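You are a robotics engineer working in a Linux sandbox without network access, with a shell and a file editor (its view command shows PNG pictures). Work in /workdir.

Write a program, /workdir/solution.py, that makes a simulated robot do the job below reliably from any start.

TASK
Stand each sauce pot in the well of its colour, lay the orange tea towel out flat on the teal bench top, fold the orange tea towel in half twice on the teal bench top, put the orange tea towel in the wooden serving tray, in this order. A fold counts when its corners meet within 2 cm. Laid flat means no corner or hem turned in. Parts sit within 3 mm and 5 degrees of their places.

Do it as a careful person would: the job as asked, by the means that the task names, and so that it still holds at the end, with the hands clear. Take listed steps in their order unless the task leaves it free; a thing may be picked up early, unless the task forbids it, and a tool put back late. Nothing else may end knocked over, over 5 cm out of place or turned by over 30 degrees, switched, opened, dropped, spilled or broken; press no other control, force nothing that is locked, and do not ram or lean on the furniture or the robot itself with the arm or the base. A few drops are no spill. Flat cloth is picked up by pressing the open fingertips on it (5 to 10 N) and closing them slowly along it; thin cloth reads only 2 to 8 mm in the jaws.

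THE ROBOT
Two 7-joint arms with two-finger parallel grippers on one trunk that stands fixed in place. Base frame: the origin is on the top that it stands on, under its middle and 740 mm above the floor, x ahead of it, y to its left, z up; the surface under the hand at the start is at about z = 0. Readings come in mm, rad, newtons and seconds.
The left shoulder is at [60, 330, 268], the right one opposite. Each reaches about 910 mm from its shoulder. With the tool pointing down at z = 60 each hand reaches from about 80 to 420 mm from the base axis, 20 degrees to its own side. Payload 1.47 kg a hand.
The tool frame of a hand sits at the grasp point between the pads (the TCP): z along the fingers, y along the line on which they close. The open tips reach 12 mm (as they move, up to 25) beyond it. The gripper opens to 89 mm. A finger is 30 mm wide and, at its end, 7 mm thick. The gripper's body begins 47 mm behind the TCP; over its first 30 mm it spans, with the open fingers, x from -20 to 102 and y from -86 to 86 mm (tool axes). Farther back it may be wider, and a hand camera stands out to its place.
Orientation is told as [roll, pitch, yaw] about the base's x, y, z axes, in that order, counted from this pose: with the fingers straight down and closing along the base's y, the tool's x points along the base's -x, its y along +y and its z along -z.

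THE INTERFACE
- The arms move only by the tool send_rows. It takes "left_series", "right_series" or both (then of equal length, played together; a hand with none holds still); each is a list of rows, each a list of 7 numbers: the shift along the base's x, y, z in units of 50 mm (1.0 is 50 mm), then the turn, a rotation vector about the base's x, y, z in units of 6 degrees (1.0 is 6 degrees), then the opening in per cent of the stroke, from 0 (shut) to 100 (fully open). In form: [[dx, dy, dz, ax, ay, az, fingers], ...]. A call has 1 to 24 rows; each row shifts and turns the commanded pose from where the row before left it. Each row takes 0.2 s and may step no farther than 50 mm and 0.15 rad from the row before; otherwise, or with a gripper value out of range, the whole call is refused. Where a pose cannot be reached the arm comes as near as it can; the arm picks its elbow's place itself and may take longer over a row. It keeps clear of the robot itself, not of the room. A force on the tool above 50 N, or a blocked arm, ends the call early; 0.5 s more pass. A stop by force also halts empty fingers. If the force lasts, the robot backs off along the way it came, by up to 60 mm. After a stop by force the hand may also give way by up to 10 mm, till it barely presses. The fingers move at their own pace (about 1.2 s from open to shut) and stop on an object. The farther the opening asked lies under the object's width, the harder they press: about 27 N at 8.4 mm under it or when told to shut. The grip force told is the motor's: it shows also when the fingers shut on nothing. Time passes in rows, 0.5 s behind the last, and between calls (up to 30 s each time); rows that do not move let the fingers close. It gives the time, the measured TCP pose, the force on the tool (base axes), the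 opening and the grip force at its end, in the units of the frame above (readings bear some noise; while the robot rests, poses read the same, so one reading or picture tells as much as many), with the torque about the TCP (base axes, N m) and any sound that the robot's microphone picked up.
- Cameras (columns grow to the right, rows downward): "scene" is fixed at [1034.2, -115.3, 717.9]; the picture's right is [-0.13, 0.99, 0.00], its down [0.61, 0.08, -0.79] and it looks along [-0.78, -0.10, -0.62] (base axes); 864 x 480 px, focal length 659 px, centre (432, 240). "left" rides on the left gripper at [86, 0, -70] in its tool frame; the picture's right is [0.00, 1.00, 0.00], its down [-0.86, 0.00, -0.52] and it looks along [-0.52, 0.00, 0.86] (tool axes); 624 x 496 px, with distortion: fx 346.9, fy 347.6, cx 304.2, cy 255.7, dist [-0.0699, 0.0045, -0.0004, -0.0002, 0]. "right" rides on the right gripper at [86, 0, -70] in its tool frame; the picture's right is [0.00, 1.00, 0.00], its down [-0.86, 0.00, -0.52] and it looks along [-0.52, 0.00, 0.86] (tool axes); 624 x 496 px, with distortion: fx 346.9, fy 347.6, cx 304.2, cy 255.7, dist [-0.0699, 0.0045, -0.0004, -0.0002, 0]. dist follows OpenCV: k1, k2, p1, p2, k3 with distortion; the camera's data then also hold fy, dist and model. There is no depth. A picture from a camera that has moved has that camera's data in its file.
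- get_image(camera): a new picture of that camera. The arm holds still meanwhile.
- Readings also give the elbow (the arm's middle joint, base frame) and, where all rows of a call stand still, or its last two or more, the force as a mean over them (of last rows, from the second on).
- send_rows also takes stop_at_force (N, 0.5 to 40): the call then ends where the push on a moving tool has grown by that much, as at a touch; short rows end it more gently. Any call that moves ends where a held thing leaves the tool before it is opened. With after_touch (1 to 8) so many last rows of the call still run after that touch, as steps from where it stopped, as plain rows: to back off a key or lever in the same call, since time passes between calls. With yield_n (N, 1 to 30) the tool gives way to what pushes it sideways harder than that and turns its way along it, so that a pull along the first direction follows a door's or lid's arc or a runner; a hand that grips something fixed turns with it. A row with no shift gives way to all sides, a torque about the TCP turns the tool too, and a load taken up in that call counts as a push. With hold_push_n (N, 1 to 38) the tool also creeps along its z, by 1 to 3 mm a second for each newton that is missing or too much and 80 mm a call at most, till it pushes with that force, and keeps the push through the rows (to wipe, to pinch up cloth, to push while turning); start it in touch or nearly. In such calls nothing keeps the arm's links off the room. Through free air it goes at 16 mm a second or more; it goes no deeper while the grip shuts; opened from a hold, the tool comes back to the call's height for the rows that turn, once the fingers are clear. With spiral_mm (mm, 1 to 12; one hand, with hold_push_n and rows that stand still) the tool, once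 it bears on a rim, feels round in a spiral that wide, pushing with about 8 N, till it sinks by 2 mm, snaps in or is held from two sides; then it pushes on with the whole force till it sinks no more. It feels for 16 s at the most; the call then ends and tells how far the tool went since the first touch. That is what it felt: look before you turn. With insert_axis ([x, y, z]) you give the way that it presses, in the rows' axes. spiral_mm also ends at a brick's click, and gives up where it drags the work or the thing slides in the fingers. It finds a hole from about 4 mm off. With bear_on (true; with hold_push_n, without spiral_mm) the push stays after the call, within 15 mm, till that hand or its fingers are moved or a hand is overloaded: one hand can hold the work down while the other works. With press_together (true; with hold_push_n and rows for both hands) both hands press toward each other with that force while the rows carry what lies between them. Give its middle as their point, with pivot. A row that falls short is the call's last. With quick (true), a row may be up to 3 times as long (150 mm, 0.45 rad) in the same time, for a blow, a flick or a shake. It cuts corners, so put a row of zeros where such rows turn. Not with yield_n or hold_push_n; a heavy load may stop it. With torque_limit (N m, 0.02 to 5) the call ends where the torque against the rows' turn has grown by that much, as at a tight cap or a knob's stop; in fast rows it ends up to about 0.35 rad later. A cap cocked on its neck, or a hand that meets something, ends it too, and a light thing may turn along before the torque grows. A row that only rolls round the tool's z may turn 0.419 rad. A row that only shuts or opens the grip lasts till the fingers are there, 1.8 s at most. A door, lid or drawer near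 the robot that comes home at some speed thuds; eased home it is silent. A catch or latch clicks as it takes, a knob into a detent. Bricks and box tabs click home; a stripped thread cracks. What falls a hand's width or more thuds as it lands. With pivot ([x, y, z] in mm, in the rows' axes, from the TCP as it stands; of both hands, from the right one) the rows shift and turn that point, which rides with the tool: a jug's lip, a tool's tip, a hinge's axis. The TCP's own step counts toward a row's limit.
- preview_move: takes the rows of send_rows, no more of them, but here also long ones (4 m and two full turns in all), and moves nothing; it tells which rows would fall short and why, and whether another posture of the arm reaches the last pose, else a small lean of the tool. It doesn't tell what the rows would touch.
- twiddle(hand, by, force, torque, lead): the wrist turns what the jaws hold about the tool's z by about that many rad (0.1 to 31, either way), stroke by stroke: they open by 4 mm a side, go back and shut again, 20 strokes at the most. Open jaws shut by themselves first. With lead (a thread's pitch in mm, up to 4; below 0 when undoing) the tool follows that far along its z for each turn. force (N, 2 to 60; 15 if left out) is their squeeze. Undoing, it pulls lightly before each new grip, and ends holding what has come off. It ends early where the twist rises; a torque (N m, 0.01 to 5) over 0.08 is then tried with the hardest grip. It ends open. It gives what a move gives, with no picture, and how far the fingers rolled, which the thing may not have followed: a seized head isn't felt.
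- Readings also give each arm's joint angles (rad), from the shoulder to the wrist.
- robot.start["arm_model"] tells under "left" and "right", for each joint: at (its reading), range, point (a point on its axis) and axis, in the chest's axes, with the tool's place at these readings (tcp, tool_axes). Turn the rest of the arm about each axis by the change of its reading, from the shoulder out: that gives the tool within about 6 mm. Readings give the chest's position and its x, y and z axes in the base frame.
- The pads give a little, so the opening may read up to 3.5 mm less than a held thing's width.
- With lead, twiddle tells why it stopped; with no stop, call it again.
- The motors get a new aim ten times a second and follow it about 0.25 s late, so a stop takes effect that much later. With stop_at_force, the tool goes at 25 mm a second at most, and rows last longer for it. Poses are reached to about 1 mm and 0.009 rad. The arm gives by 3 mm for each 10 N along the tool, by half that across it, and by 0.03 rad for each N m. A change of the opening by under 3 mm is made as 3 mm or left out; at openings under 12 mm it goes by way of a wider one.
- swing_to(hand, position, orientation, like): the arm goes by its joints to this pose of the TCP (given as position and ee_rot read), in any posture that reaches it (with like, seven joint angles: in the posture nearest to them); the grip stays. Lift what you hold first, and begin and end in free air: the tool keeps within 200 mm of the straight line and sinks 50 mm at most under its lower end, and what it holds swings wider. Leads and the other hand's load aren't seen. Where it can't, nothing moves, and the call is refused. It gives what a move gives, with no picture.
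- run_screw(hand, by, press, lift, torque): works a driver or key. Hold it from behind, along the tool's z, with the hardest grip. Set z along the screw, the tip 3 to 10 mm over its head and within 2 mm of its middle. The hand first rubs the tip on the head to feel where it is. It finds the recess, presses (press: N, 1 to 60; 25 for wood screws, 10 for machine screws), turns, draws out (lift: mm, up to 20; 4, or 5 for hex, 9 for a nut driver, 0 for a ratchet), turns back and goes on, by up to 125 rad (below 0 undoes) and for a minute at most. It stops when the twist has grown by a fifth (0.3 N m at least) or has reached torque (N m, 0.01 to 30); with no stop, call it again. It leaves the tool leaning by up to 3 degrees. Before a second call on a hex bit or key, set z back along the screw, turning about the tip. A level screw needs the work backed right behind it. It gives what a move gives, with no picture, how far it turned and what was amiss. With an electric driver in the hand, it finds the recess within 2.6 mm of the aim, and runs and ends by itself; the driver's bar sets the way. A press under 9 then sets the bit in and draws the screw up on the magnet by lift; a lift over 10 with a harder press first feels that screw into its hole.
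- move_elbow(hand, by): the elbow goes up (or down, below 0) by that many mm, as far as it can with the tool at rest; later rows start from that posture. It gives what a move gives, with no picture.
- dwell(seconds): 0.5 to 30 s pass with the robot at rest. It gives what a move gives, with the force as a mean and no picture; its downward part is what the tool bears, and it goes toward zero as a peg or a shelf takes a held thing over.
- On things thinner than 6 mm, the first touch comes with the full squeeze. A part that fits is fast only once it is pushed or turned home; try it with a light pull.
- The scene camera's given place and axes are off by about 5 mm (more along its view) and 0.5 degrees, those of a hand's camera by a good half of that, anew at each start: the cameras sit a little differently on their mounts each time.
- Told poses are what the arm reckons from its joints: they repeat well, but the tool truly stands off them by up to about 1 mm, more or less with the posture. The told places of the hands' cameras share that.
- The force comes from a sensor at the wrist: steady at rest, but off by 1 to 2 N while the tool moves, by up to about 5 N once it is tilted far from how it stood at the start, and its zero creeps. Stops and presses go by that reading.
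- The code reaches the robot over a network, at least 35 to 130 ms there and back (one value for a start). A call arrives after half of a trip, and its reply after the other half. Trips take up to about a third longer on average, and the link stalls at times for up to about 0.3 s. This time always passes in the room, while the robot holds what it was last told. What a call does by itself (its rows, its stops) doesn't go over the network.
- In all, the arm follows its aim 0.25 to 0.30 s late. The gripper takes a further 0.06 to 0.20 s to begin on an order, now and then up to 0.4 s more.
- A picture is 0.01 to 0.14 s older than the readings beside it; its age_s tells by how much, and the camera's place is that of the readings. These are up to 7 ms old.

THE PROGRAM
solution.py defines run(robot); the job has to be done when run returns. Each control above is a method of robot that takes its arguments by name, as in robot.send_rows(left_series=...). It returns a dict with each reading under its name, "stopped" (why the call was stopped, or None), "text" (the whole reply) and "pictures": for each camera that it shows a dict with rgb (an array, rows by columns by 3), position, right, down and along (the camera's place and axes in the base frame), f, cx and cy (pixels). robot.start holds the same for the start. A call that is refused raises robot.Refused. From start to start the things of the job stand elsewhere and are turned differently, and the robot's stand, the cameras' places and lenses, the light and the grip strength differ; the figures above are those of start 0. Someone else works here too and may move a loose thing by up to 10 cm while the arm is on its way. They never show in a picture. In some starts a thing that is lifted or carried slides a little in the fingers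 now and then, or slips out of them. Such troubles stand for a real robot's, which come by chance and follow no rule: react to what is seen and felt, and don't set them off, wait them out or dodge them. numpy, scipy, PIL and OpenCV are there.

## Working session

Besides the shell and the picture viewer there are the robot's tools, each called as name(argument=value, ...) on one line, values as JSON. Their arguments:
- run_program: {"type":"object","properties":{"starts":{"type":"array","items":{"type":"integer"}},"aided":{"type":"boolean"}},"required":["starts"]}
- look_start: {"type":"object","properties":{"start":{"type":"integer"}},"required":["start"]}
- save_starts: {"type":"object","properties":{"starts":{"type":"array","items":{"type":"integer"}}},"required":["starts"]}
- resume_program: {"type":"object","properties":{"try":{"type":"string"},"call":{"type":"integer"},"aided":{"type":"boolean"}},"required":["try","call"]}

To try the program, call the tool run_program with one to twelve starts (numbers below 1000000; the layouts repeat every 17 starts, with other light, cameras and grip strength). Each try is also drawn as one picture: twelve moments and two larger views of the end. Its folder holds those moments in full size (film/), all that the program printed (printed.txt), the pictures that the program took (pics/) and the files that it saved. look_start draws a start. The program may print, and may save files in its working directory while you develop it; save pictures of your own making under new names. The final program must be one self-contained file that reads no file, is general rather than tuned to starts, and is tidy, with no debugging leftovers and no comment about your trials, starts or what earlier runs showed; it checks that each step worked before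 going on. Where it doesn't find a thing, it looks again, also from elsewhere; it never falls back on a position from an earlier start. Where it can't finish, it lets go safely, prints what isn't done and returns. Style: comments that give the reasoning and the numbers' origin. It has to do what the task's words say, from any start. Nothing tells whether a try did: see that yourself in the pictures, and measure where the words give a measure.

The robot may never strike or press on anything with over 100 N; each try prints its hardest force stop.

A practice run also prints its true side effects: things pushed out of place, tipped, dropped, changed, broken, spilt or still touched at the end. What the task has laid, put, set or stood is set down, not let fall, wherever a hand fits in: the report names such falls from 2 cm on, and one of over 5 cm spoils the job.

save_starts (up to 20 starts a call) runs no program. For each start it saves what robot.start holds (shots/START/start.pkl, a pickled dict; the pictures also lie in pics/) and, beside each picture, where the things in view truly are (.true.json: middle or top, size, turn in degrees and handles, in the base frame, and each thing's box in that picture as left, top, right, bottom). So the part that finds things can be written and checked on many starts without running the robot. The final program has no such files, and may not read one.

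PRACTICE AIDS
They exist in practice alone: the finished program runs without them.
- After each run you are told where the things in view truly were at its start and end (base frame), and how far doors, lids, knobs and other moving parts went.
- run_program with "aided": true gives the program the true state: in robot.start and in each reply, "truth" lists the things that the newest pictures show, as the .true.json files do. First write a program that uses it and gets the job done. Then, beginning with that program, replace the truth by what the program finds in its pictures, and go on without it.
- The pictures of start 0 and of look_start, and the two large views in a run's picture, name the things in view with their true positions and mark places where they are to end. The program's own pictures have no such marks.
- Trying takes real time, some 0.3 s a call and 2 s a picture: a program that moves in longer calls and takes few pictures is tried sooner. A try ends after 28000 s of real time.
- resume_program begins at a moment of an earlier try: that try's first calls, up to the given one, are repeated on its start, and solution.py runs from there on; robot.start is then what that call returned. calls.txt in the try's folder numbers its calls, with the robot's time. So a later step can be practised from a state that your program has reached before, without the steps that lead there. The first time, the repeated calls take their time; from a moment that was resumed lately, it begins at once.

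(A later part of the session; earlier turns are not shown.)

View /workdir/v/m0.png

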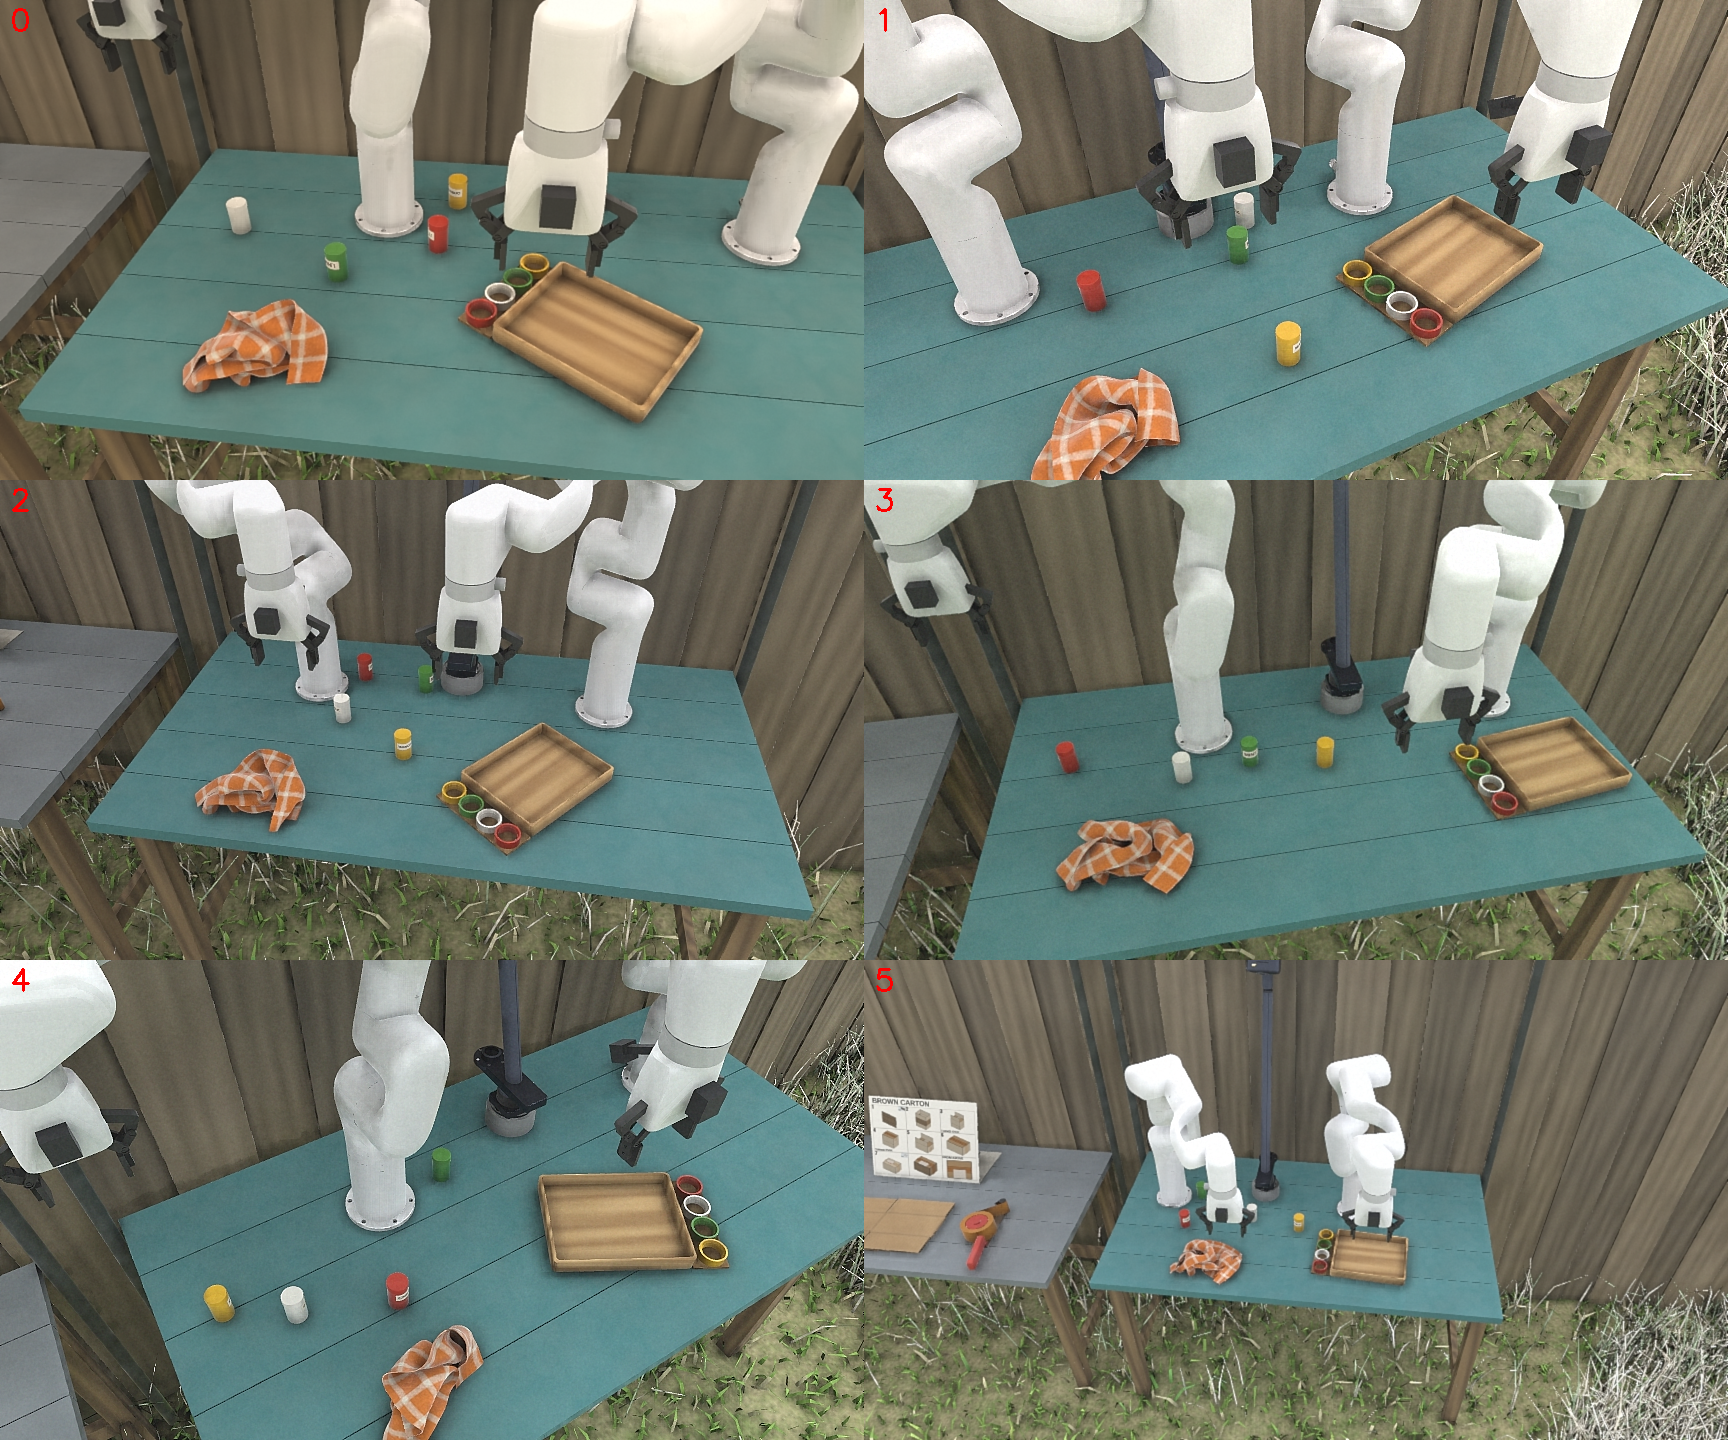

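View /workdir/v/m1.png

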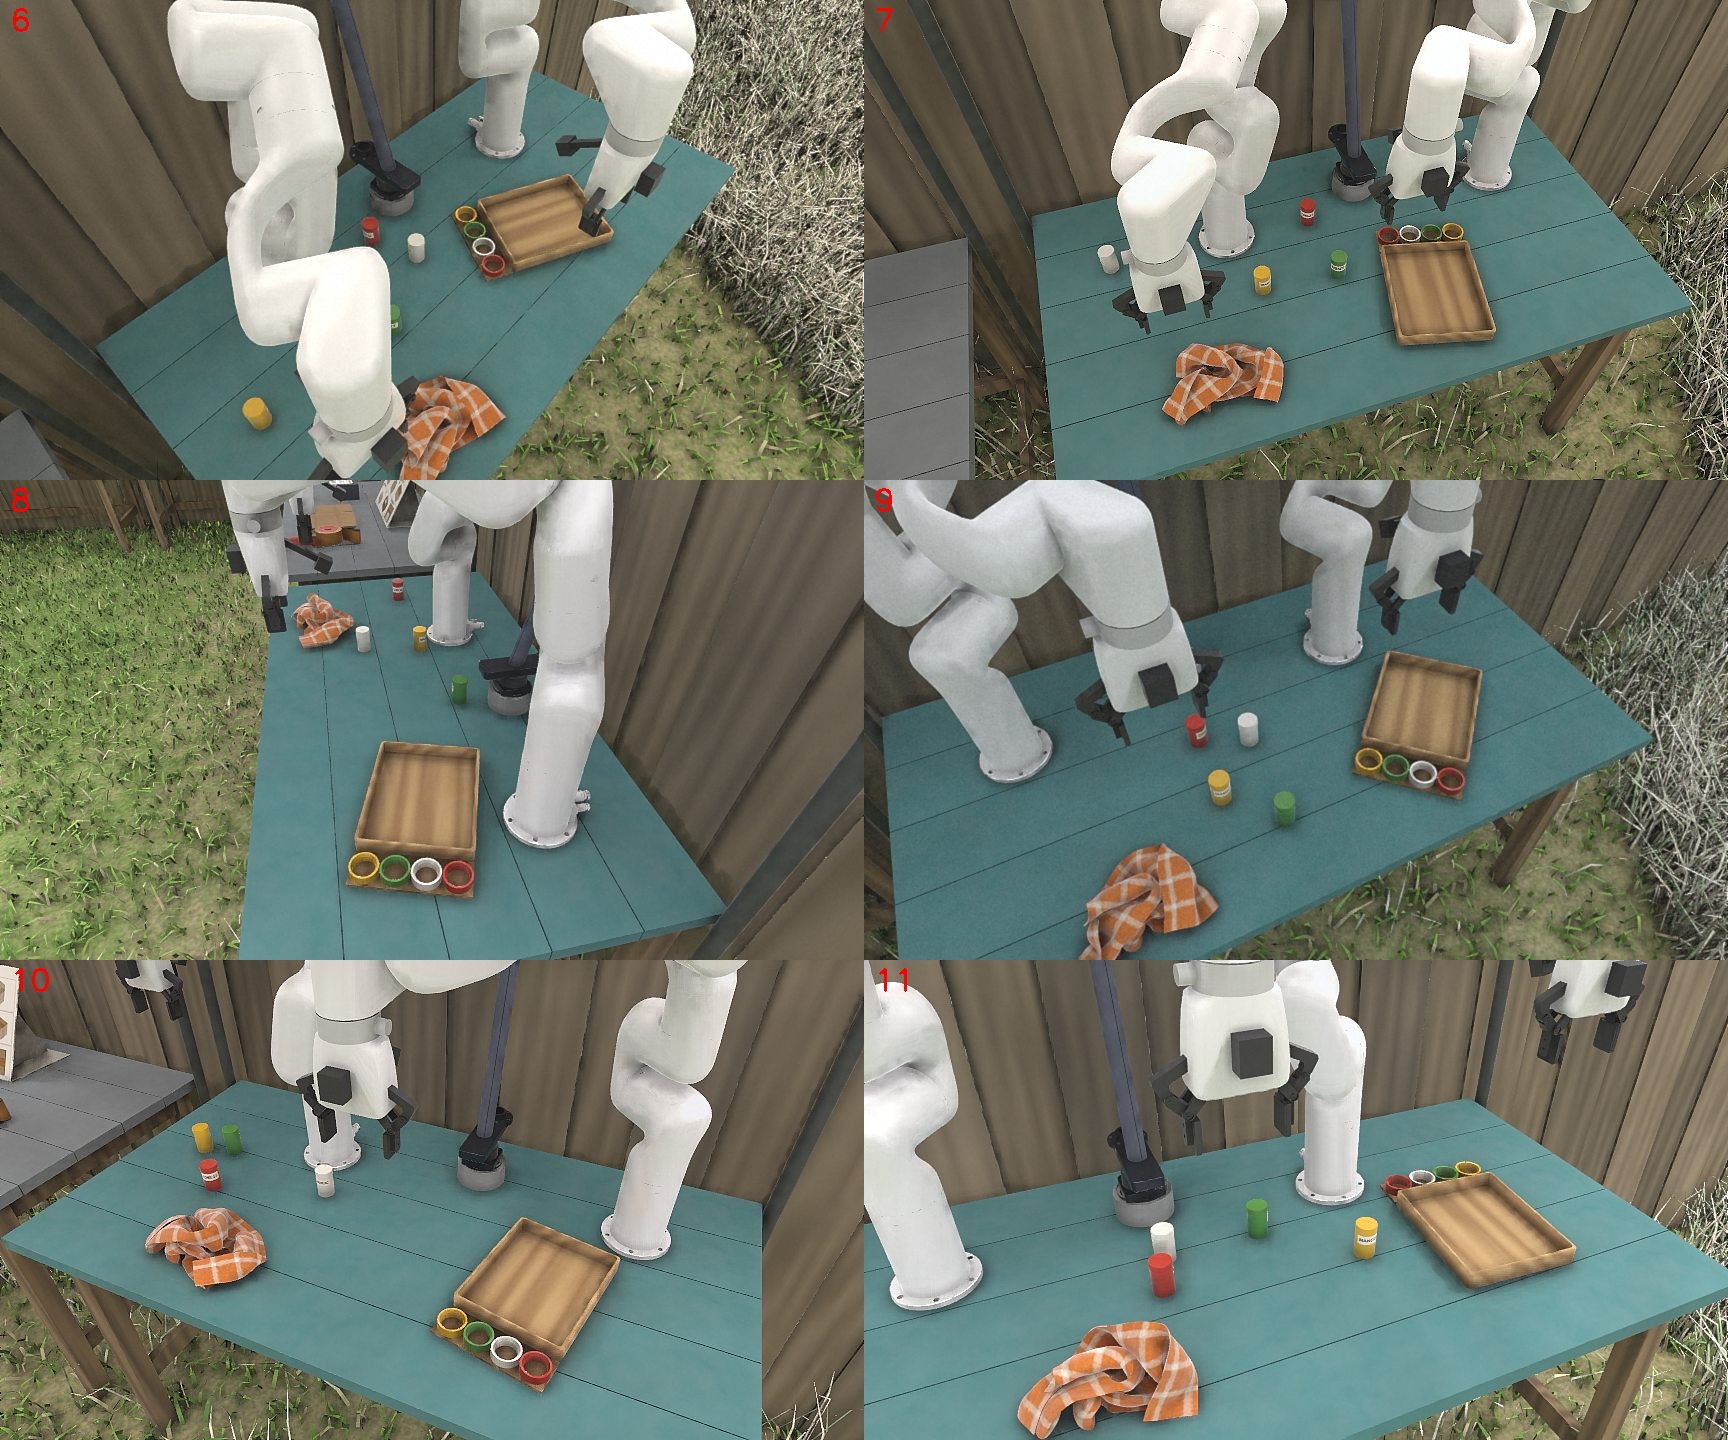

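View /workdir/v/m2.png

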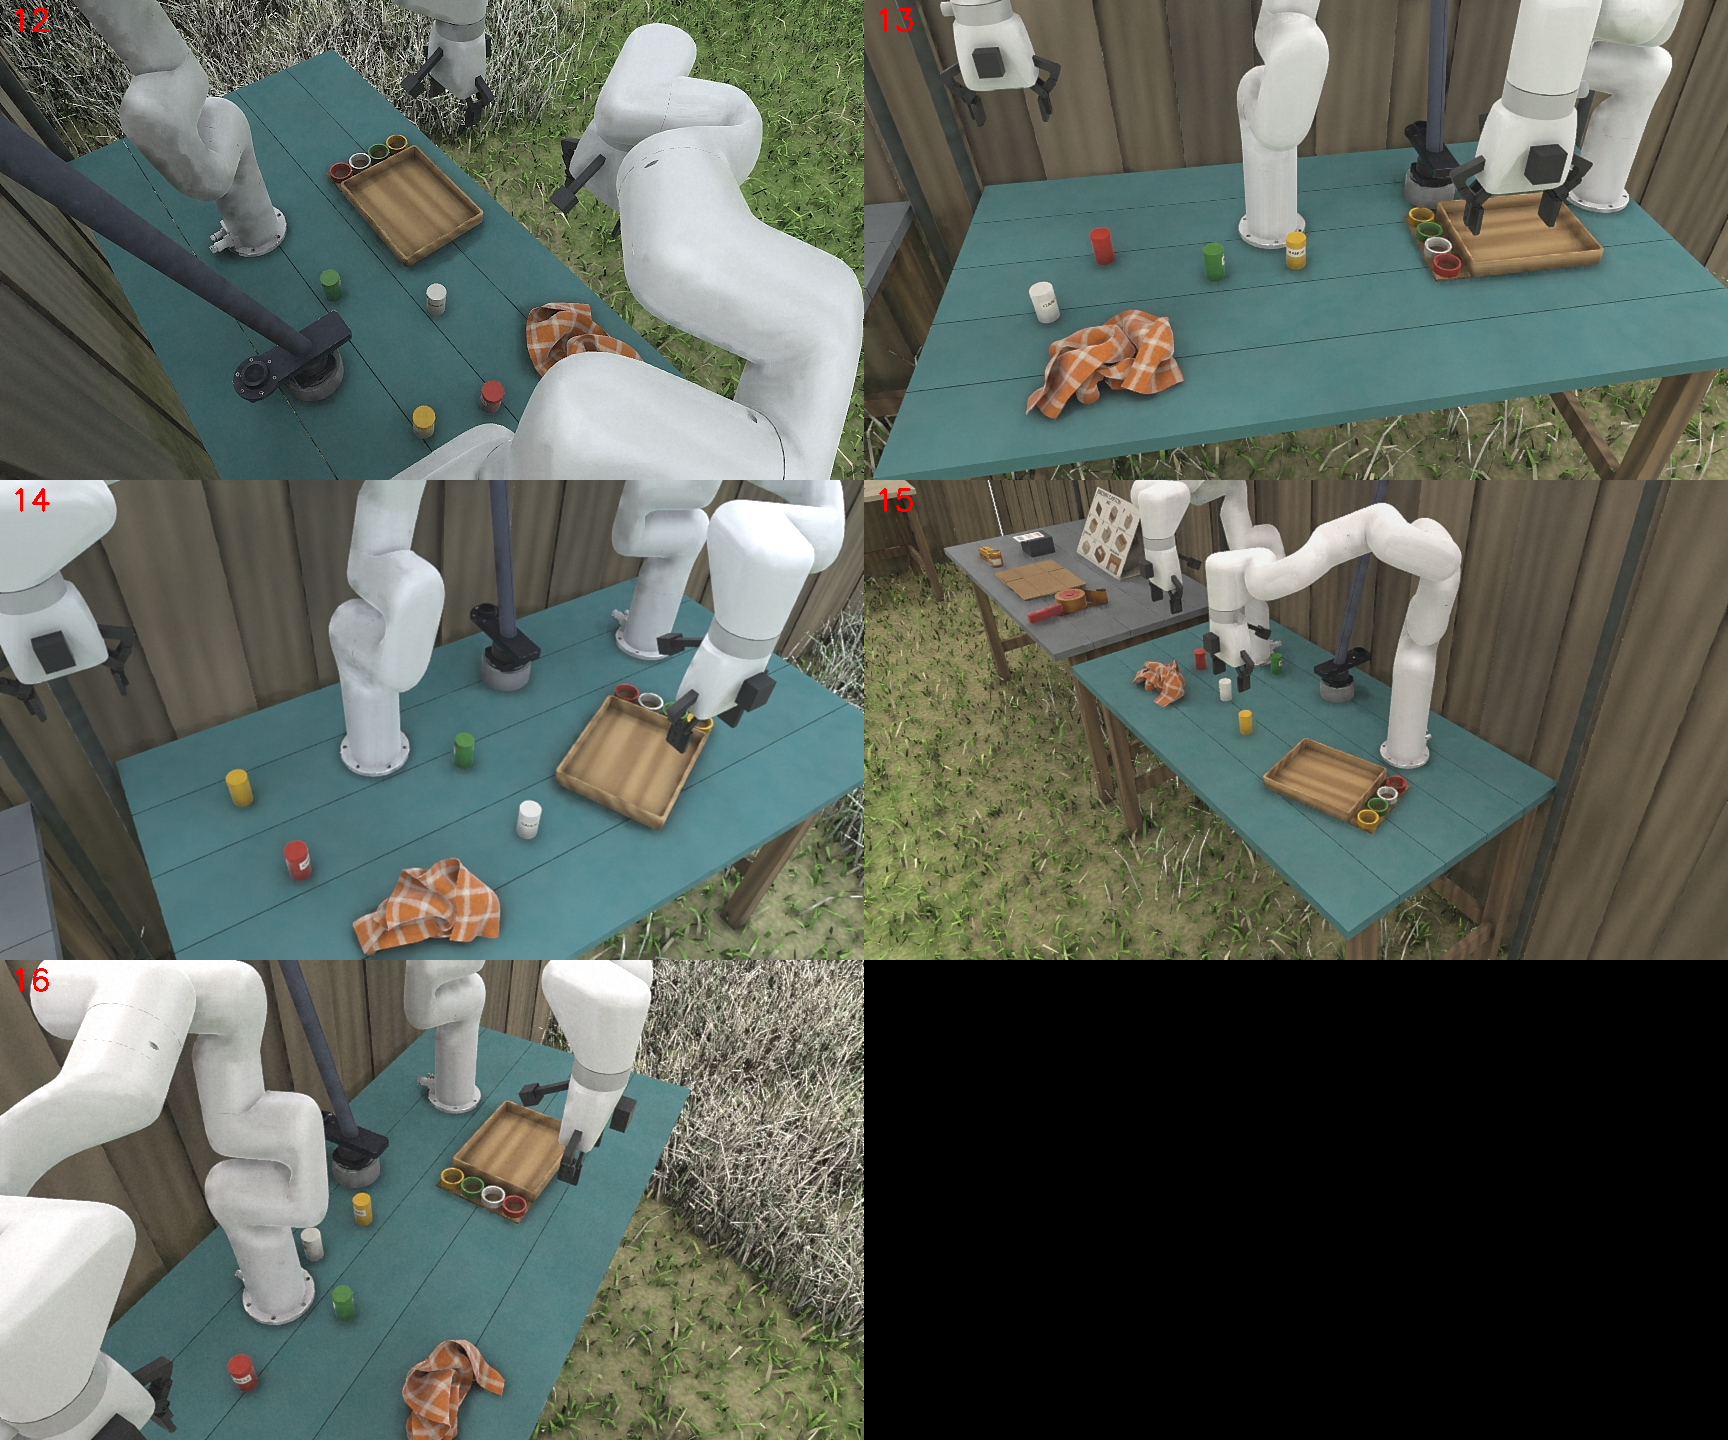

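```bash
cd /workdir; python3 -c "
import json,pickle
for i in range(17):
    t=json.load(open(f'shots/{i}/pics/000_scene.true.json'))['things']
    d=pickle.load(open(f'shots/{i}/start.pkl','rb'))
    print('==',i,d['arm_model']['left']['point'][0],d['arm_model']['right']['point'][0])
    for x in t:
        x.pop('box',None)
        if 'pot' in x['name']: print('   ',x['name'].split()[0],x['centre'][:2],x['size'],end='')
        elif 'towel' in x['name']: print('\n  towel',x['centre'],x['own_corners'],x['top_z'],x['lies_open'])
        else: print('  ',x['name'],x.get('centre',x.get('top')),x['size'],x['yaw'])
"
```

```text
== 0 [60.0, 330.0, 0.0] [60.0, -330.0, 0.0]
   wooden serving tray [315.0, 2.0, 16.0] [194.0, 302.0, 32.0] 147.0
    chilli [140.0, -229.0] [35.0, 35.0, 60.0]    garlic [127.0, -590.0] [35.0, 35.0, 60.0]    mint [235.0, -384.0] [35.0, 35.0, 60.0]    mango [4.0, -208.0] [35.0, 35.0, 60.0]
  towel [434.0, -449.0, 29.0] [[491.0, -539.0, 7.0], [401.0, -488.0, 1.0], [467.0, -402.0, 1.0], [462.0, -511.0, 45.0]] 94.0 0.15
   teal bench top [200.0, -100.0, 0.0] [1290.0, 690.0] 90.0
   serving tray [332.0, 28.0, 6.0] [182.0, 228.0] 147.0
== 1 [60.0, 330.0, 0.0] [60.0, -330.0, 0.0]
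   wooden serving tray [299.0, 352.0, 16.0] [194.0, 302.0, 32.0] -164.0
    chilli [142.0, -191.0] [35.0, 35.0, 60.0]    garlic [49.0, 97.0] [35.0, 35.0, 60.0]    mint [134.0, 53.0] [35.0, 35.0, 60.0]    mango [367.0, 42.0] [35.0, 35.0, 60.0]
  towel [406.0, -228.0, 25.0] [[474.0, -292.0, 16.0], [384.0, -271.0, 1.0], [428.0, -193.0, 27.0], [475.0, -288.0, 44.0]] 67.0 0.19
   teal bench top [200.0, 100.0, 0.0] [1290.0, 690.0] 90.0
   serving tray [290.0, 381.0, 6.0] [182.0, 228.0] -164.0
== 2 [60.0, 330.0, 0.0] [60.0, -330.0, 0.0]
   wooden serving tray [335.0, 169.0, 16.0] [194.0, 302.0, 32.0] -131.0
    chilli [10.0, -235.0] [35.0, 35.0, 60.0]    garlic [175.0, -246.0] [35.0, 35.0, 60.0]    mint [38.0, -81.0] [35.0, 35.0, 60.0]    mango [275.0, -89.0] [35.0, 35.0, 60.0]
  towel [449.0, -344.0, 28.0] [[487.0, -450.0, 6.0], [397.0, -357.0, 1.0], [527.0, -293.0, 8.0], [471.0, -416.0, 34.0]] 88.0 0.17
   teal bench top [200.0, 0.0, 0.0] [1290.0, 690.0] 90.0
   serving tray [311.0, 189.0, 6.0] [182.0, 228.0] -131.0
== 3 [60.0, 330.0, 0.0] [60.0, -330.0, 0.0]
   wooden serving tray [296.0, 346.0, 16.0] [194.0, 302.0, 32.0] -173.0
    chilli [114.0, -611.0] [35.0, 35.0, 60.0]    garlic [187.0, -378.0] [35.0, 35.0, 60.0]    mint [166.0, -239.0] [35.0, 35.0, 60.0]    mango [197.0, -84.0] [35.0, 35.0, 60.0]
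  towel [377.0, -481.0, 22.0] [[418.0, -584.0, 15.0], [346.0, -497.0, 1.0], [434.0, -456.0, 19.0], [328.0, -570.0, 38.0]] 64.0 0.25
   teal bench top [200.0, -100.0, 0.0] [1290.0, 690.0] 90.0
   serving tray [293.0, 377.0, 6.0] [182.0, 228.0] -173.0
== 4 [60.0, 330.0, 0.0] [60.0, -330.0, 0.0]
   wooden serving tray [328.0, 26.0, 16.0] [194.0, 302.0, 32.0] -29.0
    chilli [254.0, -401.0] [35.0, 35.0, 60.0]    garlic [193.0, -552.0] [35.0, 35.0, 60.0]    mint [58.0, -199.0] [35.0, 35.0, 60.0]    mango [130.0, -652.0] [35.0, 35.0, 60.0]
  towel [409.0, -433.0, 31.0] [[481.0, -505.0, 12.0], [385.0, -460.0, 1.0], [430.0, -402.0, 3.0], [465.0, -504.0, 30.0]] 103.0 0.14
   teal bench top [200.0, -100.0, 0.0] [1290.0, 690.0] 90.0
   serving tray [313.0, -1.0, 6.0] [182.0, 228.0] -29.0
== 5 [60.0, 330.0, 0.0] [60.0, -330.0, 0.0]
   wooden serving tray [296.0, 358.0, 16.0] [194.0, 302.0, 32.0] 176.0
    chilli [202.0, -255.0] [35.0, 35.0, 60.0]    garlic [148.0, -28.0] [35.0, 35.0, 60.0]    mint [46.0, -230.0] [35.0, 35.0, 60.0]    mango [179.0, 141.0] [35.0, 35.0, 60.0]
  towel [385.0, -144.0, 23.0] [[450.0, -245.0, 23.0], [361.0, -162.0, 1.0], [464.0, -102.0, 23.0], [346.0, -229.0, 13.0]] 67.0 0.26
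   serving tray [298.0, 389.0, 6.0] [182.0, 228.0] 176.0
== 6 [60.0, 330.0, 0.0] [60.0, -330.0, 0.0]
   wooden serving tray [288.0, 147.0, 16.0] [194.0, 302.0, 32.0] 153.0
    chilli [52.0, -114.0] [35.0, 35.0, 60.0]    garlic [156.0, -81.0] [35.0, 35.0, 60.0]    mint [240.0, -237.0] [35.0, 35.0, 60.0]    mango [201.0, -518.0] [35.0, 35.0, 60.0]
  towel [445.0, -333.0, 25.0] [[500.0, -419.0, 4.0], [412.0, -350.0, 1.0], [499.0, -291.0, 17.0], [461.0, -411.0, 63.0]] 81.0 0.22
   teal bench top [200.0, 0.0, 0.0] [1290.0, 690.0] 90.0
   serving tray [302.0, 175.0, 6.0] [182.0, 228.0] 153.0
== 7 [60.0, 330.0, 0.0] [60.0, -330.0, 0.0]
   wooden serving tray [326.0, 53.0, 16.0] [194.0, 302.0, 32.0] 76.0
    chilli [73.0, -140.0] [35.0, 35.0, 60.0]    garlic [67.0, -592.0] [35.0, 35.0, 60.0]    mint [238.0, -127.0] [35.0, 35.0, 60.0]    mango [227.0, -293.0] [35.0, 35.0, 60.0]
  towel [420.0, -427.0, 23.0] [[474.0, -524.0, 14.0], [390.0, -451.0, 1.0], [474.0, -384.0, 19.0], [394.0, -511.0, 32.0]] 65.0 0.25
   serving tray [356.0, 45.0, 6.0] [182.0, 228.0] 76.0
== 8 [60.0, 330.0, 0.0] [60.0, -330.0, 0.0]
   wooden serving tray [260.0, 279.0, 16.0] [194.0, 302.0, 32.0] -18.0
    chilli [164.0, -584.0] [35.0, 35.0, 60.0]    garlic [301.0, -301.0] [35.0, 35.0, 60.0]    mint [110.0, -31.0] [35.0, 35.0, 60.0]    mango [155.0, -272.0] [35.0, 35.0, 60.0]
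  towel [415.0, -438.0, 26.0] [[493.0, -500.0, 11.0], [402.0, -470.0, 1.0], [469.0, -375.0, 16.0], [439.0, -513.0, 62.0]] 76.0 0.23
   teal bench top [200.0, -100.0, 0.0] [1290.0, 690.0] 90.0
   serving tray [251.0, 249.0, 6.0] [182.0, 228.0] -18.0
== 9 [60.0, 330.0, 0.0] [60.0, -330.0, 0.0]
   wooden serving tray [327.0, 374.0, 16.0] [194.0, 302.0, 32.0] -133.0
    chilli [179.0, -20.0] [35.0, 35.0, 60.0]    garlic [218.0, 66.0] [35.0, 35.0, 60.0]    mint [400.0, 53.0] [35.0, 35.0, 60.0]    mango [313.0, -27.0] [35.0, 35.0, 60.0]
  towel [452.0, -210.0, 26.0] [[527.0, -298.0, 25.0], [425.0, -216.0, 1.0], [506.0, -192.0, 28.0], [456.0, -290.0, 51.0]] 77.0 0.21
   teal bench top [200.0, 100.0, 0.0] [1290.0, 690.0] 90.0
   serving tray [305.0, 395.0, 6.0] [182.0, 228.0] -133.0
== 10 [60.0, 330.0, 0.0] [60.0, -330.0, 0.0]
   wooden serving tray [291.0, 193.0, 16.0] [194.0, 302.0, 32.0] -101.0
    chilli [262.0, -492.0] [35.0, 35.0, 60.0]    garlic [182.0, -270.0] [35.0, 35.0, 60.0]    mint [138.0, -538.0] [35.0, 35.0, 60.0]    mango [158.0, -603.0] [35.0, 35.0, 60.0]
  towel [426.0, -374.0, 24.0] [[474.0, -462.0, 24.0], [406.0, -396.0, 1.0], [475.0, -349.0, 36.0], [371.0, -450.0, 2.0]] 67.0 0.26
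   teal bench top [200.0, -100.0, 0.0] [1290.0, 690.0] 90.0
   serving tray [260.0, 199.0, 6.0] [182.0, 228.0] -101.0
== 11 [60.0, 330.0, 0.0] [60.0, -330.0, 0.0]
   wooden serving tray [256.0, 500.0, 16.0] [194.0, 302.0, 32.0] 86.0
    chilli [216.0, -24.0] [35.0, 35.0, 60.0]    garlic [143.0, -2.0] [35.0, 35.0, 60.0]    mint [141.0, 155.0] [35.0, 35.0, 60.0]    mango [257.0, 293.0] [35.0, 35.0, 60.0]
  towel [380.0, -130.0, 28.0] [[404.0, -228.0, 6.0], [342.0, -149.0, 1.0], [441.0, -108.0, 12.0], [377.0, -206.0, 42.0]] 96.0 0.17
   teal bench top [200.0, 150.0, 0.0] [1290.0, 690.0] 90.0
   serving tray [286.0, 497.0, 6.0] [182.0, 228.0] 86.0
== 12 [60.0, 330.0, 0.0] [60.0, -330.0, 0.0]
   wooden serving tray [347.0, 223.0, 16.0] [194.0, 302.0, 32.0] -1.0
    chilli [202.0, -222.0] [35.0, 35.0, 60.0]    garlic [242.0, -27.0] [35.0, 35.0, 60.0]    mint [108.0, 111.0] [35.0, 35.0, 60.0]    mango [91.0, -188.0] [35.0, 35.0, 60.0]
  towel [392.0, -268.0, 23.0] [[451.0, -355.0, 13.0], [366.0, -292.0, 1.0], [438.0, -226.0, 24.0], [358.0, -344.0, 1.0]] 66.0 0.25
   teal bench top [150.0, 100.0, 0.0] [1290.0, 690.0] 90.0
   serving tray [347.0, 192.0, 6.0] [182.0, 228.0] -1.0
== 13 [60.0, 330.0, 0.0] [60.0, -330.0, 0.0]
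   wooden serving tray [167.0, 76.0, 16.0] [194.0, 302.0, 32.0] 179.0
    chilli [100.0, -636.0] [35.0, 35.0, 60.0]    garlic [234.0, -717.0] [35.0, 35.0, 60.0]    mint [179.0, -446.0] [35.0, 35.0, 60.0]    mango [172.0, -303.0] [35.0, 35.0, 60.0]
  towel [373.0, -614.0, 25.0] [[446.0, -718.0, 19.0], [351.0, -634.0, 1.0], [419.0, -594.0, 19.0], [328.0, -699.0, 1.0]] 69.0 0.23
   teal bench top [150.0, -250.0, 0.0] [1290.0, 690.0] 90.0
   serving tray [167.0, 107.0, 6.0] [182.0, 228.0] 179.0
== 14 [60.0, 330.0, 0.0] [60.0, -330.0, 0.0]
   wooden serving tray [302.0, 86.0, 16.0] [194.0, 302.0, 32.0] 26.0
    chilli [233.0, -545.0] [35.0, 35.0, 60.0]    garlic [345.0, -194.0] [35.0, 35.0, 60.0]    mint [164.0, -204.0] [35.0, 35.0, 60.0]    mango [50.0, -577.0] [35.0, 35.0, 60.0]
  towel [402.0, -409.0, 29.0] [[407.0, -517.0, 7.0], [357.0, -402.0, 1.0], [450.0, -405.0, 11.0], [381.0, -490.0, 38.0]] 91.0 0.16
   teal bench top [200.0, -100.0, 0.0] [1290.0, 690.0] 90.0
   serving tray [316.0, 59.0, 6.0] [182.0, 228.0] 26.0
== 15 [60.0, 330.0, 0.0] [60.0, -330.0, 0.0]
   wooden serving tray [286.0, 318.0, 16.0] [194.0, 302.0, 32.0] 18.0
    chilli [232.0, -383.0] [35.0, 35.0, 60.0]    garlic [272.0, -183.0] [35.0, 35.0, 60.0]    mint [64.0, -213.0] [35.0, 35.0, 60.0]    mango [322.0, -10.0] [35.0, 35.0, 60.0]
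  towel [385.0, -353.0, 28.0] [[431.0, -444.0, 4.0], [357.0, -383.0, 1.0], [444.0, -304.0, 1.0], [397.0, -433.0, 42.0]] 91.0 0.17
   teal bench top [200.0, 0.0, 0.0] [1290.0, 690.0] 90.0
   serving tray [296.0, 288.0, 6.0] [182.0, 228.0] 18.0
== 16 [60.0, 330.0, 0.0] [60.0, -330.0, 0.0]
   wooden serving tray [274.0, 191.0, 16.0] [194.0, 302.0, 32.0] 177.0
    chilli [123.0, -487.0] [35.0, 35.0, 60.0]    garlic [59.0, -225.0] [35.0, 35.0, 60.0]    mint [184.0, -303.0] [35.0, 35.0, 60.0]    mango [91.0, -106.0] [35.0, 35.0, 60.0]
  towel [410.0, -367.0, 30.0] [[459.0, -458.0, 2.0], [369.0, -395.0, 1.0], [487.0, -308.0, 5.0], [442.0, -436.0, 43.0]] 98.0 0.16
   teal bench top [200.0, 0.0, 0.0] [1290.0, 690.0] 90.0
   serving tray [276.0, 222.0, 6.0] [182.0, 228.0] 177.0
```

```bash
cd /workdir; mkdir -p dev; cat > dev/base0.py <<'EOF'
import numpy as np, cv2, time, pickle
from scipy.spatial.transform import Rotation as Rot
R0 = np.diag([-1., 1., -1.])
def rot(roll=0, pitch=0, yaw=0):
    return Rot.from_euler('xyz', [roll, pitch, yaw], degrees=True).as_matrix() @ R0
class Bot:
    def __init__(s, robot):
        s.r = robot; s.last = robot.start; s.grip = {h: min(100, robot.start[h+'_opening']/0.889) for h in ('left','right')}
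        for h in s.grip:
            if s.grip[h] < 12: s.grip[h] = 0
        s.truth = robot.start.get('truth')
    def take(s, rep):
        if 'left_position' in rep: s.last = rep
        if rep.get('truth'): s.truth = rep['truth']
        return rep
    def pos(s, h): return np.array(s.last[h+'_position'], float)
    def R(s, h): return Rot.from_euler('xyz', s.last[h+'_ee_rot']).as_matrix() @ R0
    def thing(s, name):
        t = s.truth
        if isinstance(t, dict): t = t['things']
        return [x for x in t if name in x['name']][0]
    def pic(s, cam):
        rep = s.take(s.r.get_image(camera=cam)); return rep['pictures'][cam]
    def show(s, tag=''):
        l = s.last
        print(tag, 't=%.1f'%l['time'], *[f"{h[0]}: {l[h+'_position']} {l[h+'_ee_rot']} F{l[h+'_contact_force']} o{l[h+'_opening']} g{l[h+'_gripper_force']}" for h in ('left','right')], l['stopped'], 'wall %.1f'%(time.time()-T0), flush=True)
    def go(s, step=45, n=None, turn=0.14, **kw):
        tg = {h: kw.pop(h) for h in ('left','right') if h in kw}
        plan = {}; N = 1
        for h, (p, R, g) in tg.items():
            d = np.zeros(3) if p is None else np.array(p, float) - s.pos(h)
            w = np.zeros(3) if R is None else Rot.from_matrix(R @ s.R(h).T).as_rotvec()
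            if g is not None: s.grip[h] = g
            plan[h] = d, w
            N = max(N, int(np.ceil(np.linalg.norm(d)/step)), int(np.ceil(np.linalg.norm(w)/turn)))
        N = max(N, n or 1)
        k = 0
        while k < N:
            m = min(24, N-k)
            a = {h+'_series': [[*map(float, d/N/50), *map(float, np.degrees(w)/N/6), float(s.grip[h])]]*m for h, (d, w) in plan.items()}
            rep = s.take(s.r.send_rows(**a, **kw)); k += m
            if rep['stopped']: break
        return rep
T0 = time.time()
EOF
cat dev/base0.py > solution.py; cat >> solution.py <<'EOF'
def run(robot):
    b = Bot(robot)
    print(robot.start.keys()); print(b.truth)
    c = np.array(b.thing('towel')['centre'])
    rep = b.go(left=([300, 330, 350], None, 100), right=([c[0]-30, c[1], 250], rot(0,25,0), 100)); b.show('above')
    print(rep['text'], rep.keys())
    b.pic('right'); b.show('pic')
    b.go(right=([c[0], c[1], 130], rot(), 60)); b.show('pre')
    b.pic('right')
    rep = b.go(right=([c[0], c[1], 35], rot(), 60), step=20); b.show('down')
    rep = b.go(right=(None, None, 0)); b.show('shut')
    b.pic('right')
    rep = b.go(right=([c[0]-50, c[1]+150, 480], None, 0), step=30); b.show('lift')
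    b.pic('scene'); print(b.thing('towel'))
    robot.dwell(seconds=2)
    b.pic('scene'); print(b.thing('towel')); b.show('end')
    print(robot.preview_move(left_series=[[0,-15,0,0,0,0,100]])['text'])
EOF
```

```text
(no output)
```

run_program(starts=[2], aided=true)

```text
start 2: the program ran to its end; ended at 19 s after 12 calls; force stops 0; side effects: orange towel is still touched; picture: runs/002_start2/film.png
truly, at the start (base frame, mm): wooden serving tray middle [335.0, 169.0, 16.0], turned -131.0 degrees; chilli sauce pot middle [10.0, -235.0, 30.0], turned -164.0 degrees; garlic sauce pot middle [175.0, -246.0, 30.0], turned 37.0 degrees; mint sauce pot middle [38.0, -81.0, 30.0], turned -168.0 degrees; mango sauce pot middle [275.0, -89.0, 30.0], turned 121.0 degrees; orange tea towel middle [449.0, -344.0, 28.0], its own corners [[487.0, -450.0, 6.0], [397.0, -357.0, 1.0], [527.0, -293.0, 8.0], [471.0, -416.0, 34.0]], 17% lying open; teal bench top top [200.0, 0.0, 0.0], turned 90.0 degrees; serving tray top [311.0, 189.0, 6.0], turned -131.0 degrees
truly, at the end (base frame, mm): wooden serving tray middle [335.0, 169.0, 16.0], turned -131.0 degrees; garlic sauce pot middle [175.0, -246.0, 30.0], turned 37.0 degrees; mint sauce pot middle [38.0, -81.0, 30.0], turned -168.0 degrees; mango sauce pot middle [275.0, -89.0, 30.0], turned 121.0 degrees; orange tea towel middle [381.0, -190.0, 360.0], its own corners [[388.0, -260.0, 337.0], [424.0, -190.0, 185.0], [402.0, -164.0, 241.0], [405.0, -232.0, 404.0]], 11% lying open; teal bench top top [200.0, 0.0, 0.0], turned 90.0 degrees; serving tray top [311.0, 189.0, 6.0], turned -131.0 degrees
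 tool's z of: [1.745, -6.283]
right joints allow a turn about the tool's z of: [6.109, -1.222]
chest position: [0.1, -0.2, 268.0]
chest axes: [[1.0, 0.0, 0.0], [0.0, 1.0, 0.0], [0.0, 0.0, 1.0]] dict_keys(['stopped', 'text', 'time', 'left_position', 'left_ee_rot', 'left_contact_force', 'left_torque', 'left_opening', 'left_gripper_force', 'left_joint angles', 'left_elbow', 'right_position', 'right_ee_rot', 'right_contact_force', 'right_torque', 'right_opening', 'right_gripper_force', 'right_joint angles', 'right_elbow', "left joints allow a turn about the tool's z of", "right joints allow a turn about the tool's z of", 'chest position', 'chest axes', 'truth', 'pictures'])
pic t=2.8 l: [300.9, 330.3, 349.6] [0.0, 0.0, 0.0] F[-0.2, 0.0, 0.0] o88.8 g0.1 r: [419.4, -343.9, 250.0] [0.0, 0.433, 0.002] F[0.1, 0.3, 0.0] o88.8 g0.1 None wall 2.4
pre t=4.5 l: [300.8, 330.2, 349.6] [0.0, 0.0, 0.0] F[-0.1, 0.0, 0.0] o88.8 g0.1 r: [449.2, -344.0, 129.3] [-0.002, 0.01, -0.002] F[0.5, 0.1, -0.1] o52.9 g0.1 None wall 3.3
down t=6.3 l: [300.8, 330.3, 349.6] [0.0, 0.0, 0.0] F[-0.1, 0.1, 0.0] o88.8 g0.1 r: [448.9, -344.2, 35.7] [0.001, -0.003, 0.0] F[-0.1, 0.7, 1.8] o52.9 g0.0 None wall 8.1
shut t=12.0 l: [300.8, 330.3, 349.6] [0.0, 0.0, 0.0] F[-0.1, 0.0, 0.1] o88.8 g0.0 r: [449.2, -344.2, 36.6] [0.0, -0.005, 0.002] F[0.8, 0.2, 2.9] o7.6 g15.0 None wall 26.1
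lift t=16.0 l: [300.8, 330.3, 349.6] [0.0, 0.0, 0.0] F[-0.2, 0.1, -0.1] o88.8 g0.1 r: [399.4, -193.4, 478.9] [0.0, -0.005, 0.0] F[0.3, 0.3, -0.6] o7.6 g14.0 None wall 40.8
{'name': 'orange tea towel', 'centre': [382.0, -188.0, 361.0], 'corners': [[319.0, -117.0, 238.0], [308.0, -142.0, 278.0], [422.0, -259.0, 351.0], [449.0, -191.0, 261.0]], 'top_z': 483.0, 'own_corners': [[387.0, -259.0, 336.0], [428.0, -181.0, 185.0], [405.0, -160.0, 242.0], [405.0, -232.0, 404.0]], 'lies_open': 0.12}
{'name': 'orange tea towel', 'centre': [381.0, -190.0, 360.0], 'corners': [[316.0, -123.0, 236.0], [306.0, -156.0, 291.0], [423.0, -260.0, 351.0], [447.0, -194.0, 260.0]], 'top_z': 483.0, 'own_corners': [[388.0, -261.0, 337.0], [424.0, -190.0, 185.0], [401.0, -165.0, 241.0], [405.0, -232.0, 404.0]], 'lies_open': 0.11}
end t=16.0 l: [300.8, 330.3, 349.6] [0.0, 0.0, 0.0] F[-0.2, 0.1, -0.1] o88.8 g0.1 r: [399.4, -193.4, 478.9] [0.0, -0.005, 0.0] F[0.3, 0.3, -0.6] o7.6 g14.0 None wall 48.6
left hand would fall short: row 1 (row 1: the arm would meet the other arm; short by 280.0 mm and 0.0 rad; no clear posture reaches the last pose from here)
```

```bash
cd /workdir; ls -R runs/002_start2 | head -60; cat runs/002_start2/calls.txt; head -c 3500 runs/002_start2/printed.txt
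```

```text
runs/002_start2:
calls.txt
film
film.png
pics
printed.txt
solution.py

runs/002_start2/film:
00_0s.png
01_0s.png
02_6s.png
03_6s.png
04_12s.png
05_12s.png
06_16s.png
07_16s.png
08_19s.png
09_19s.png
10_19s.png
11_19s.png

runs/002_start2/pics:
000_left.json
000_left.png
000_right.json
000_right.png
000_scene.json
000_scene.png
002_right.json
002_right.png
004_right.json
004_right.png
009_right.json
009_right.png
011_scene.json
011_scene.png
013_scene.json
013_scene.png
1 2.8 s send_rows
2 3.0 s get_image
3 4.5 s send_rows
4 4.7 s get_image
5 6.3 s send_rows
6 12.0 s send_rows
7 12.1 s get_image
8 16.0 s send_rows
9 16.1 s get_image
10 18.8 s dwell
11 18.9 s get_image
12 19.1 s preview_move
dict_keys(['stopped', 'text', 'time', 'left_position', 'left_ee_rot', 'left_contact_force', 'left_torque', 'left_opening', 'left_gripper_force', 'left_joint angles', 'left_elbow', 'right_position', 'right_ee_rot', 'right_contact_force', 'right_torque', 'right_opening', 'right_gripper_force', 'right_joint angles', 'right_elbow', 'chest position', 'chest axes', 'truth', 'pictures', 'arm_model'])
[{'name': 'wooden serving tray', 'centre': [335.0, 169.0, 16.0], 'size': [194.0, 302.0, 32.0], 'yaw': -131.0, 'tilt': 0, 'foot_top_z': [0.0, 32.0]}, {'name': 'chilli sauce pot', 'centre': [10.0, -235.0, 30.0], 'size': [35.0, 35.0, 60.0], 'yaw': -164.0, 'tilt': 0, 'foot_top_z': [0.0, 60.0]}, {'name': 'garlic sauce pot', 'centre': [175.0, -246.0, 30.0], 'size': [35.0, 35.0, 60.0], 'yaw': 37.0, 'tilt': 0, 'foot_top_z': [0.0, 60.0]}, {'name': 'mint sauce pot', 'centre': [38.0, -81.0, 30.0], 'size': [35.0, 35.0, 60.0], 'yaw': -168.0, 'tilt': 0, 'foot_top_z': [0.0, 60.0]}, {'name': 'mango sauce pot', 'centre': [275.0, -89.0, 30.0], 'size': [35.0, 35.0, 60.0], 'yaw': 121.0, 'tilt': 0, 'foot_top_z':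 [0.0, 60.0]}, {'name': 'orange tea towel', 'centre': [449.0, -344.0, 28.0], 'corners': [[432.0, -252.0, 43.0], [450.0, -460.0, 3.0], [487.0, -450.0, 6.0], [527.0, -293.0, 8.0]], 'top_z': 88.0, 'own_corners': [[487.0, -450.0, 6.0], [397.0, -357.0, 1.0], [527.0, -293.0, 8.0], [471.0, -416.0, 34.0]], 'lies_open': 0.17}, {'name': 'teal bench top', 'top': [200.0, 0.0, 0.0], 'size': [1290.0, 690.0], 'yaw': 90.0}, {'name': 'serving tray', 'top': [311.0, 189.0, 6.0], 'size': [182.0, 228.0], 'yaw': -131.0}]
above t=2.8 l: [300.9, 330.3, 349.6] [0.0, 0.0, 0.0] F[-0.2, 0.0, 0.0] o88.8 g0.1 r: [419.4, -343.9, 250.0] [0.0, 0.433, 0.002] F[0.1, 0.3, 0.0] o88.8 g0.1 None wall 1.6
time: 2.8
left_position: [300.9, 330.3, 349.6]
left_ee_rot: [0.0, 0.0, 0.0]
left_contact_force: [-0.2, 0.0, 0.0]
left_torque: [-0.01, -0.03, 0.0]
left_opening: 88.8
left_gripper_force: 0.1
left_joint angles: [0.501, -0.859, -0.288, 2.339, -0.218, 1.641, -2.848]
left_elbow: [-99.1, 434.1, 497.1]
right_position: [419.4, -343.9, 250.0]
right_ee_rot: [0.0, 0.433, 0.002]
right_contact_force: [0.1, 0.3, 0.0]
right_torque: [-0.05, 0.01, 0.02]
right_opening: 88.8
right_gripper_force: 0.1
right_joint angles: [1.644, -0.534, -1.422, 1.948, -0.384, 1.724, -2.759]
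right_elbow: [121.8, -468.1, 524.1]
left joints allow a turn about the tool's z of: [1.745, -6.283]
right joints allow a turn about the tool's z of: [6.109, -1.222]
chest position: [0.1, -0.2, 268.0]
chest axes: [[1.0, 0.0, 0.0], [0.0, 1.0, 0.0], [0.0, 0.0, 1.0]] dict_keys(['stopped', 'text', 'time', 'left_position', 'left_ee_rot', 'left_contact_force', 'left_torque', 'left_opening', 'left_gripper_force', 'left_joint angles', 'left_elbow', 'right_position', 'right_ee_rot', 'right_contact_force', 'right_torque', 'right_opening', 'right_gripper_force', 'right_joint angles', 'right_elbow', "left joints allow a turn about the tool's z of", "right joints allow a turn about the tool's z of", 'chest position', 'chest axes', 'truth', 'pictures'])
pic t=2.8 l: [300.9, 330.3, 349.6] [0.0, 0.0, 0.0] F[-0.2, 0.0, 0.0] o88.8 g0.1 r: [419.4, -343.9, 250.0] [0.0, 0.433, 0.002] F[0.1, 0.3, 0.0] o88.8 g0.1 None wall 2.4
pre t=4.5 l: [300.8, 330.2, 349.6] [0.0, 0.0, 0.0] F[-0.1, 0.0, 0.0] o88.8 g0.1 r: [449.2, -344.0, 129.3] [-0.002, 0.01, -0.002] F[0.5, 0.1, -0.1] o52.9 g0.1 None wall 3.3
down t=6.3 l: [300.8, 330.3, 349.6] [0.0, 0.0, 0.0] F[-0.1, 0.1, 0.0] o88.8 g0.1
```

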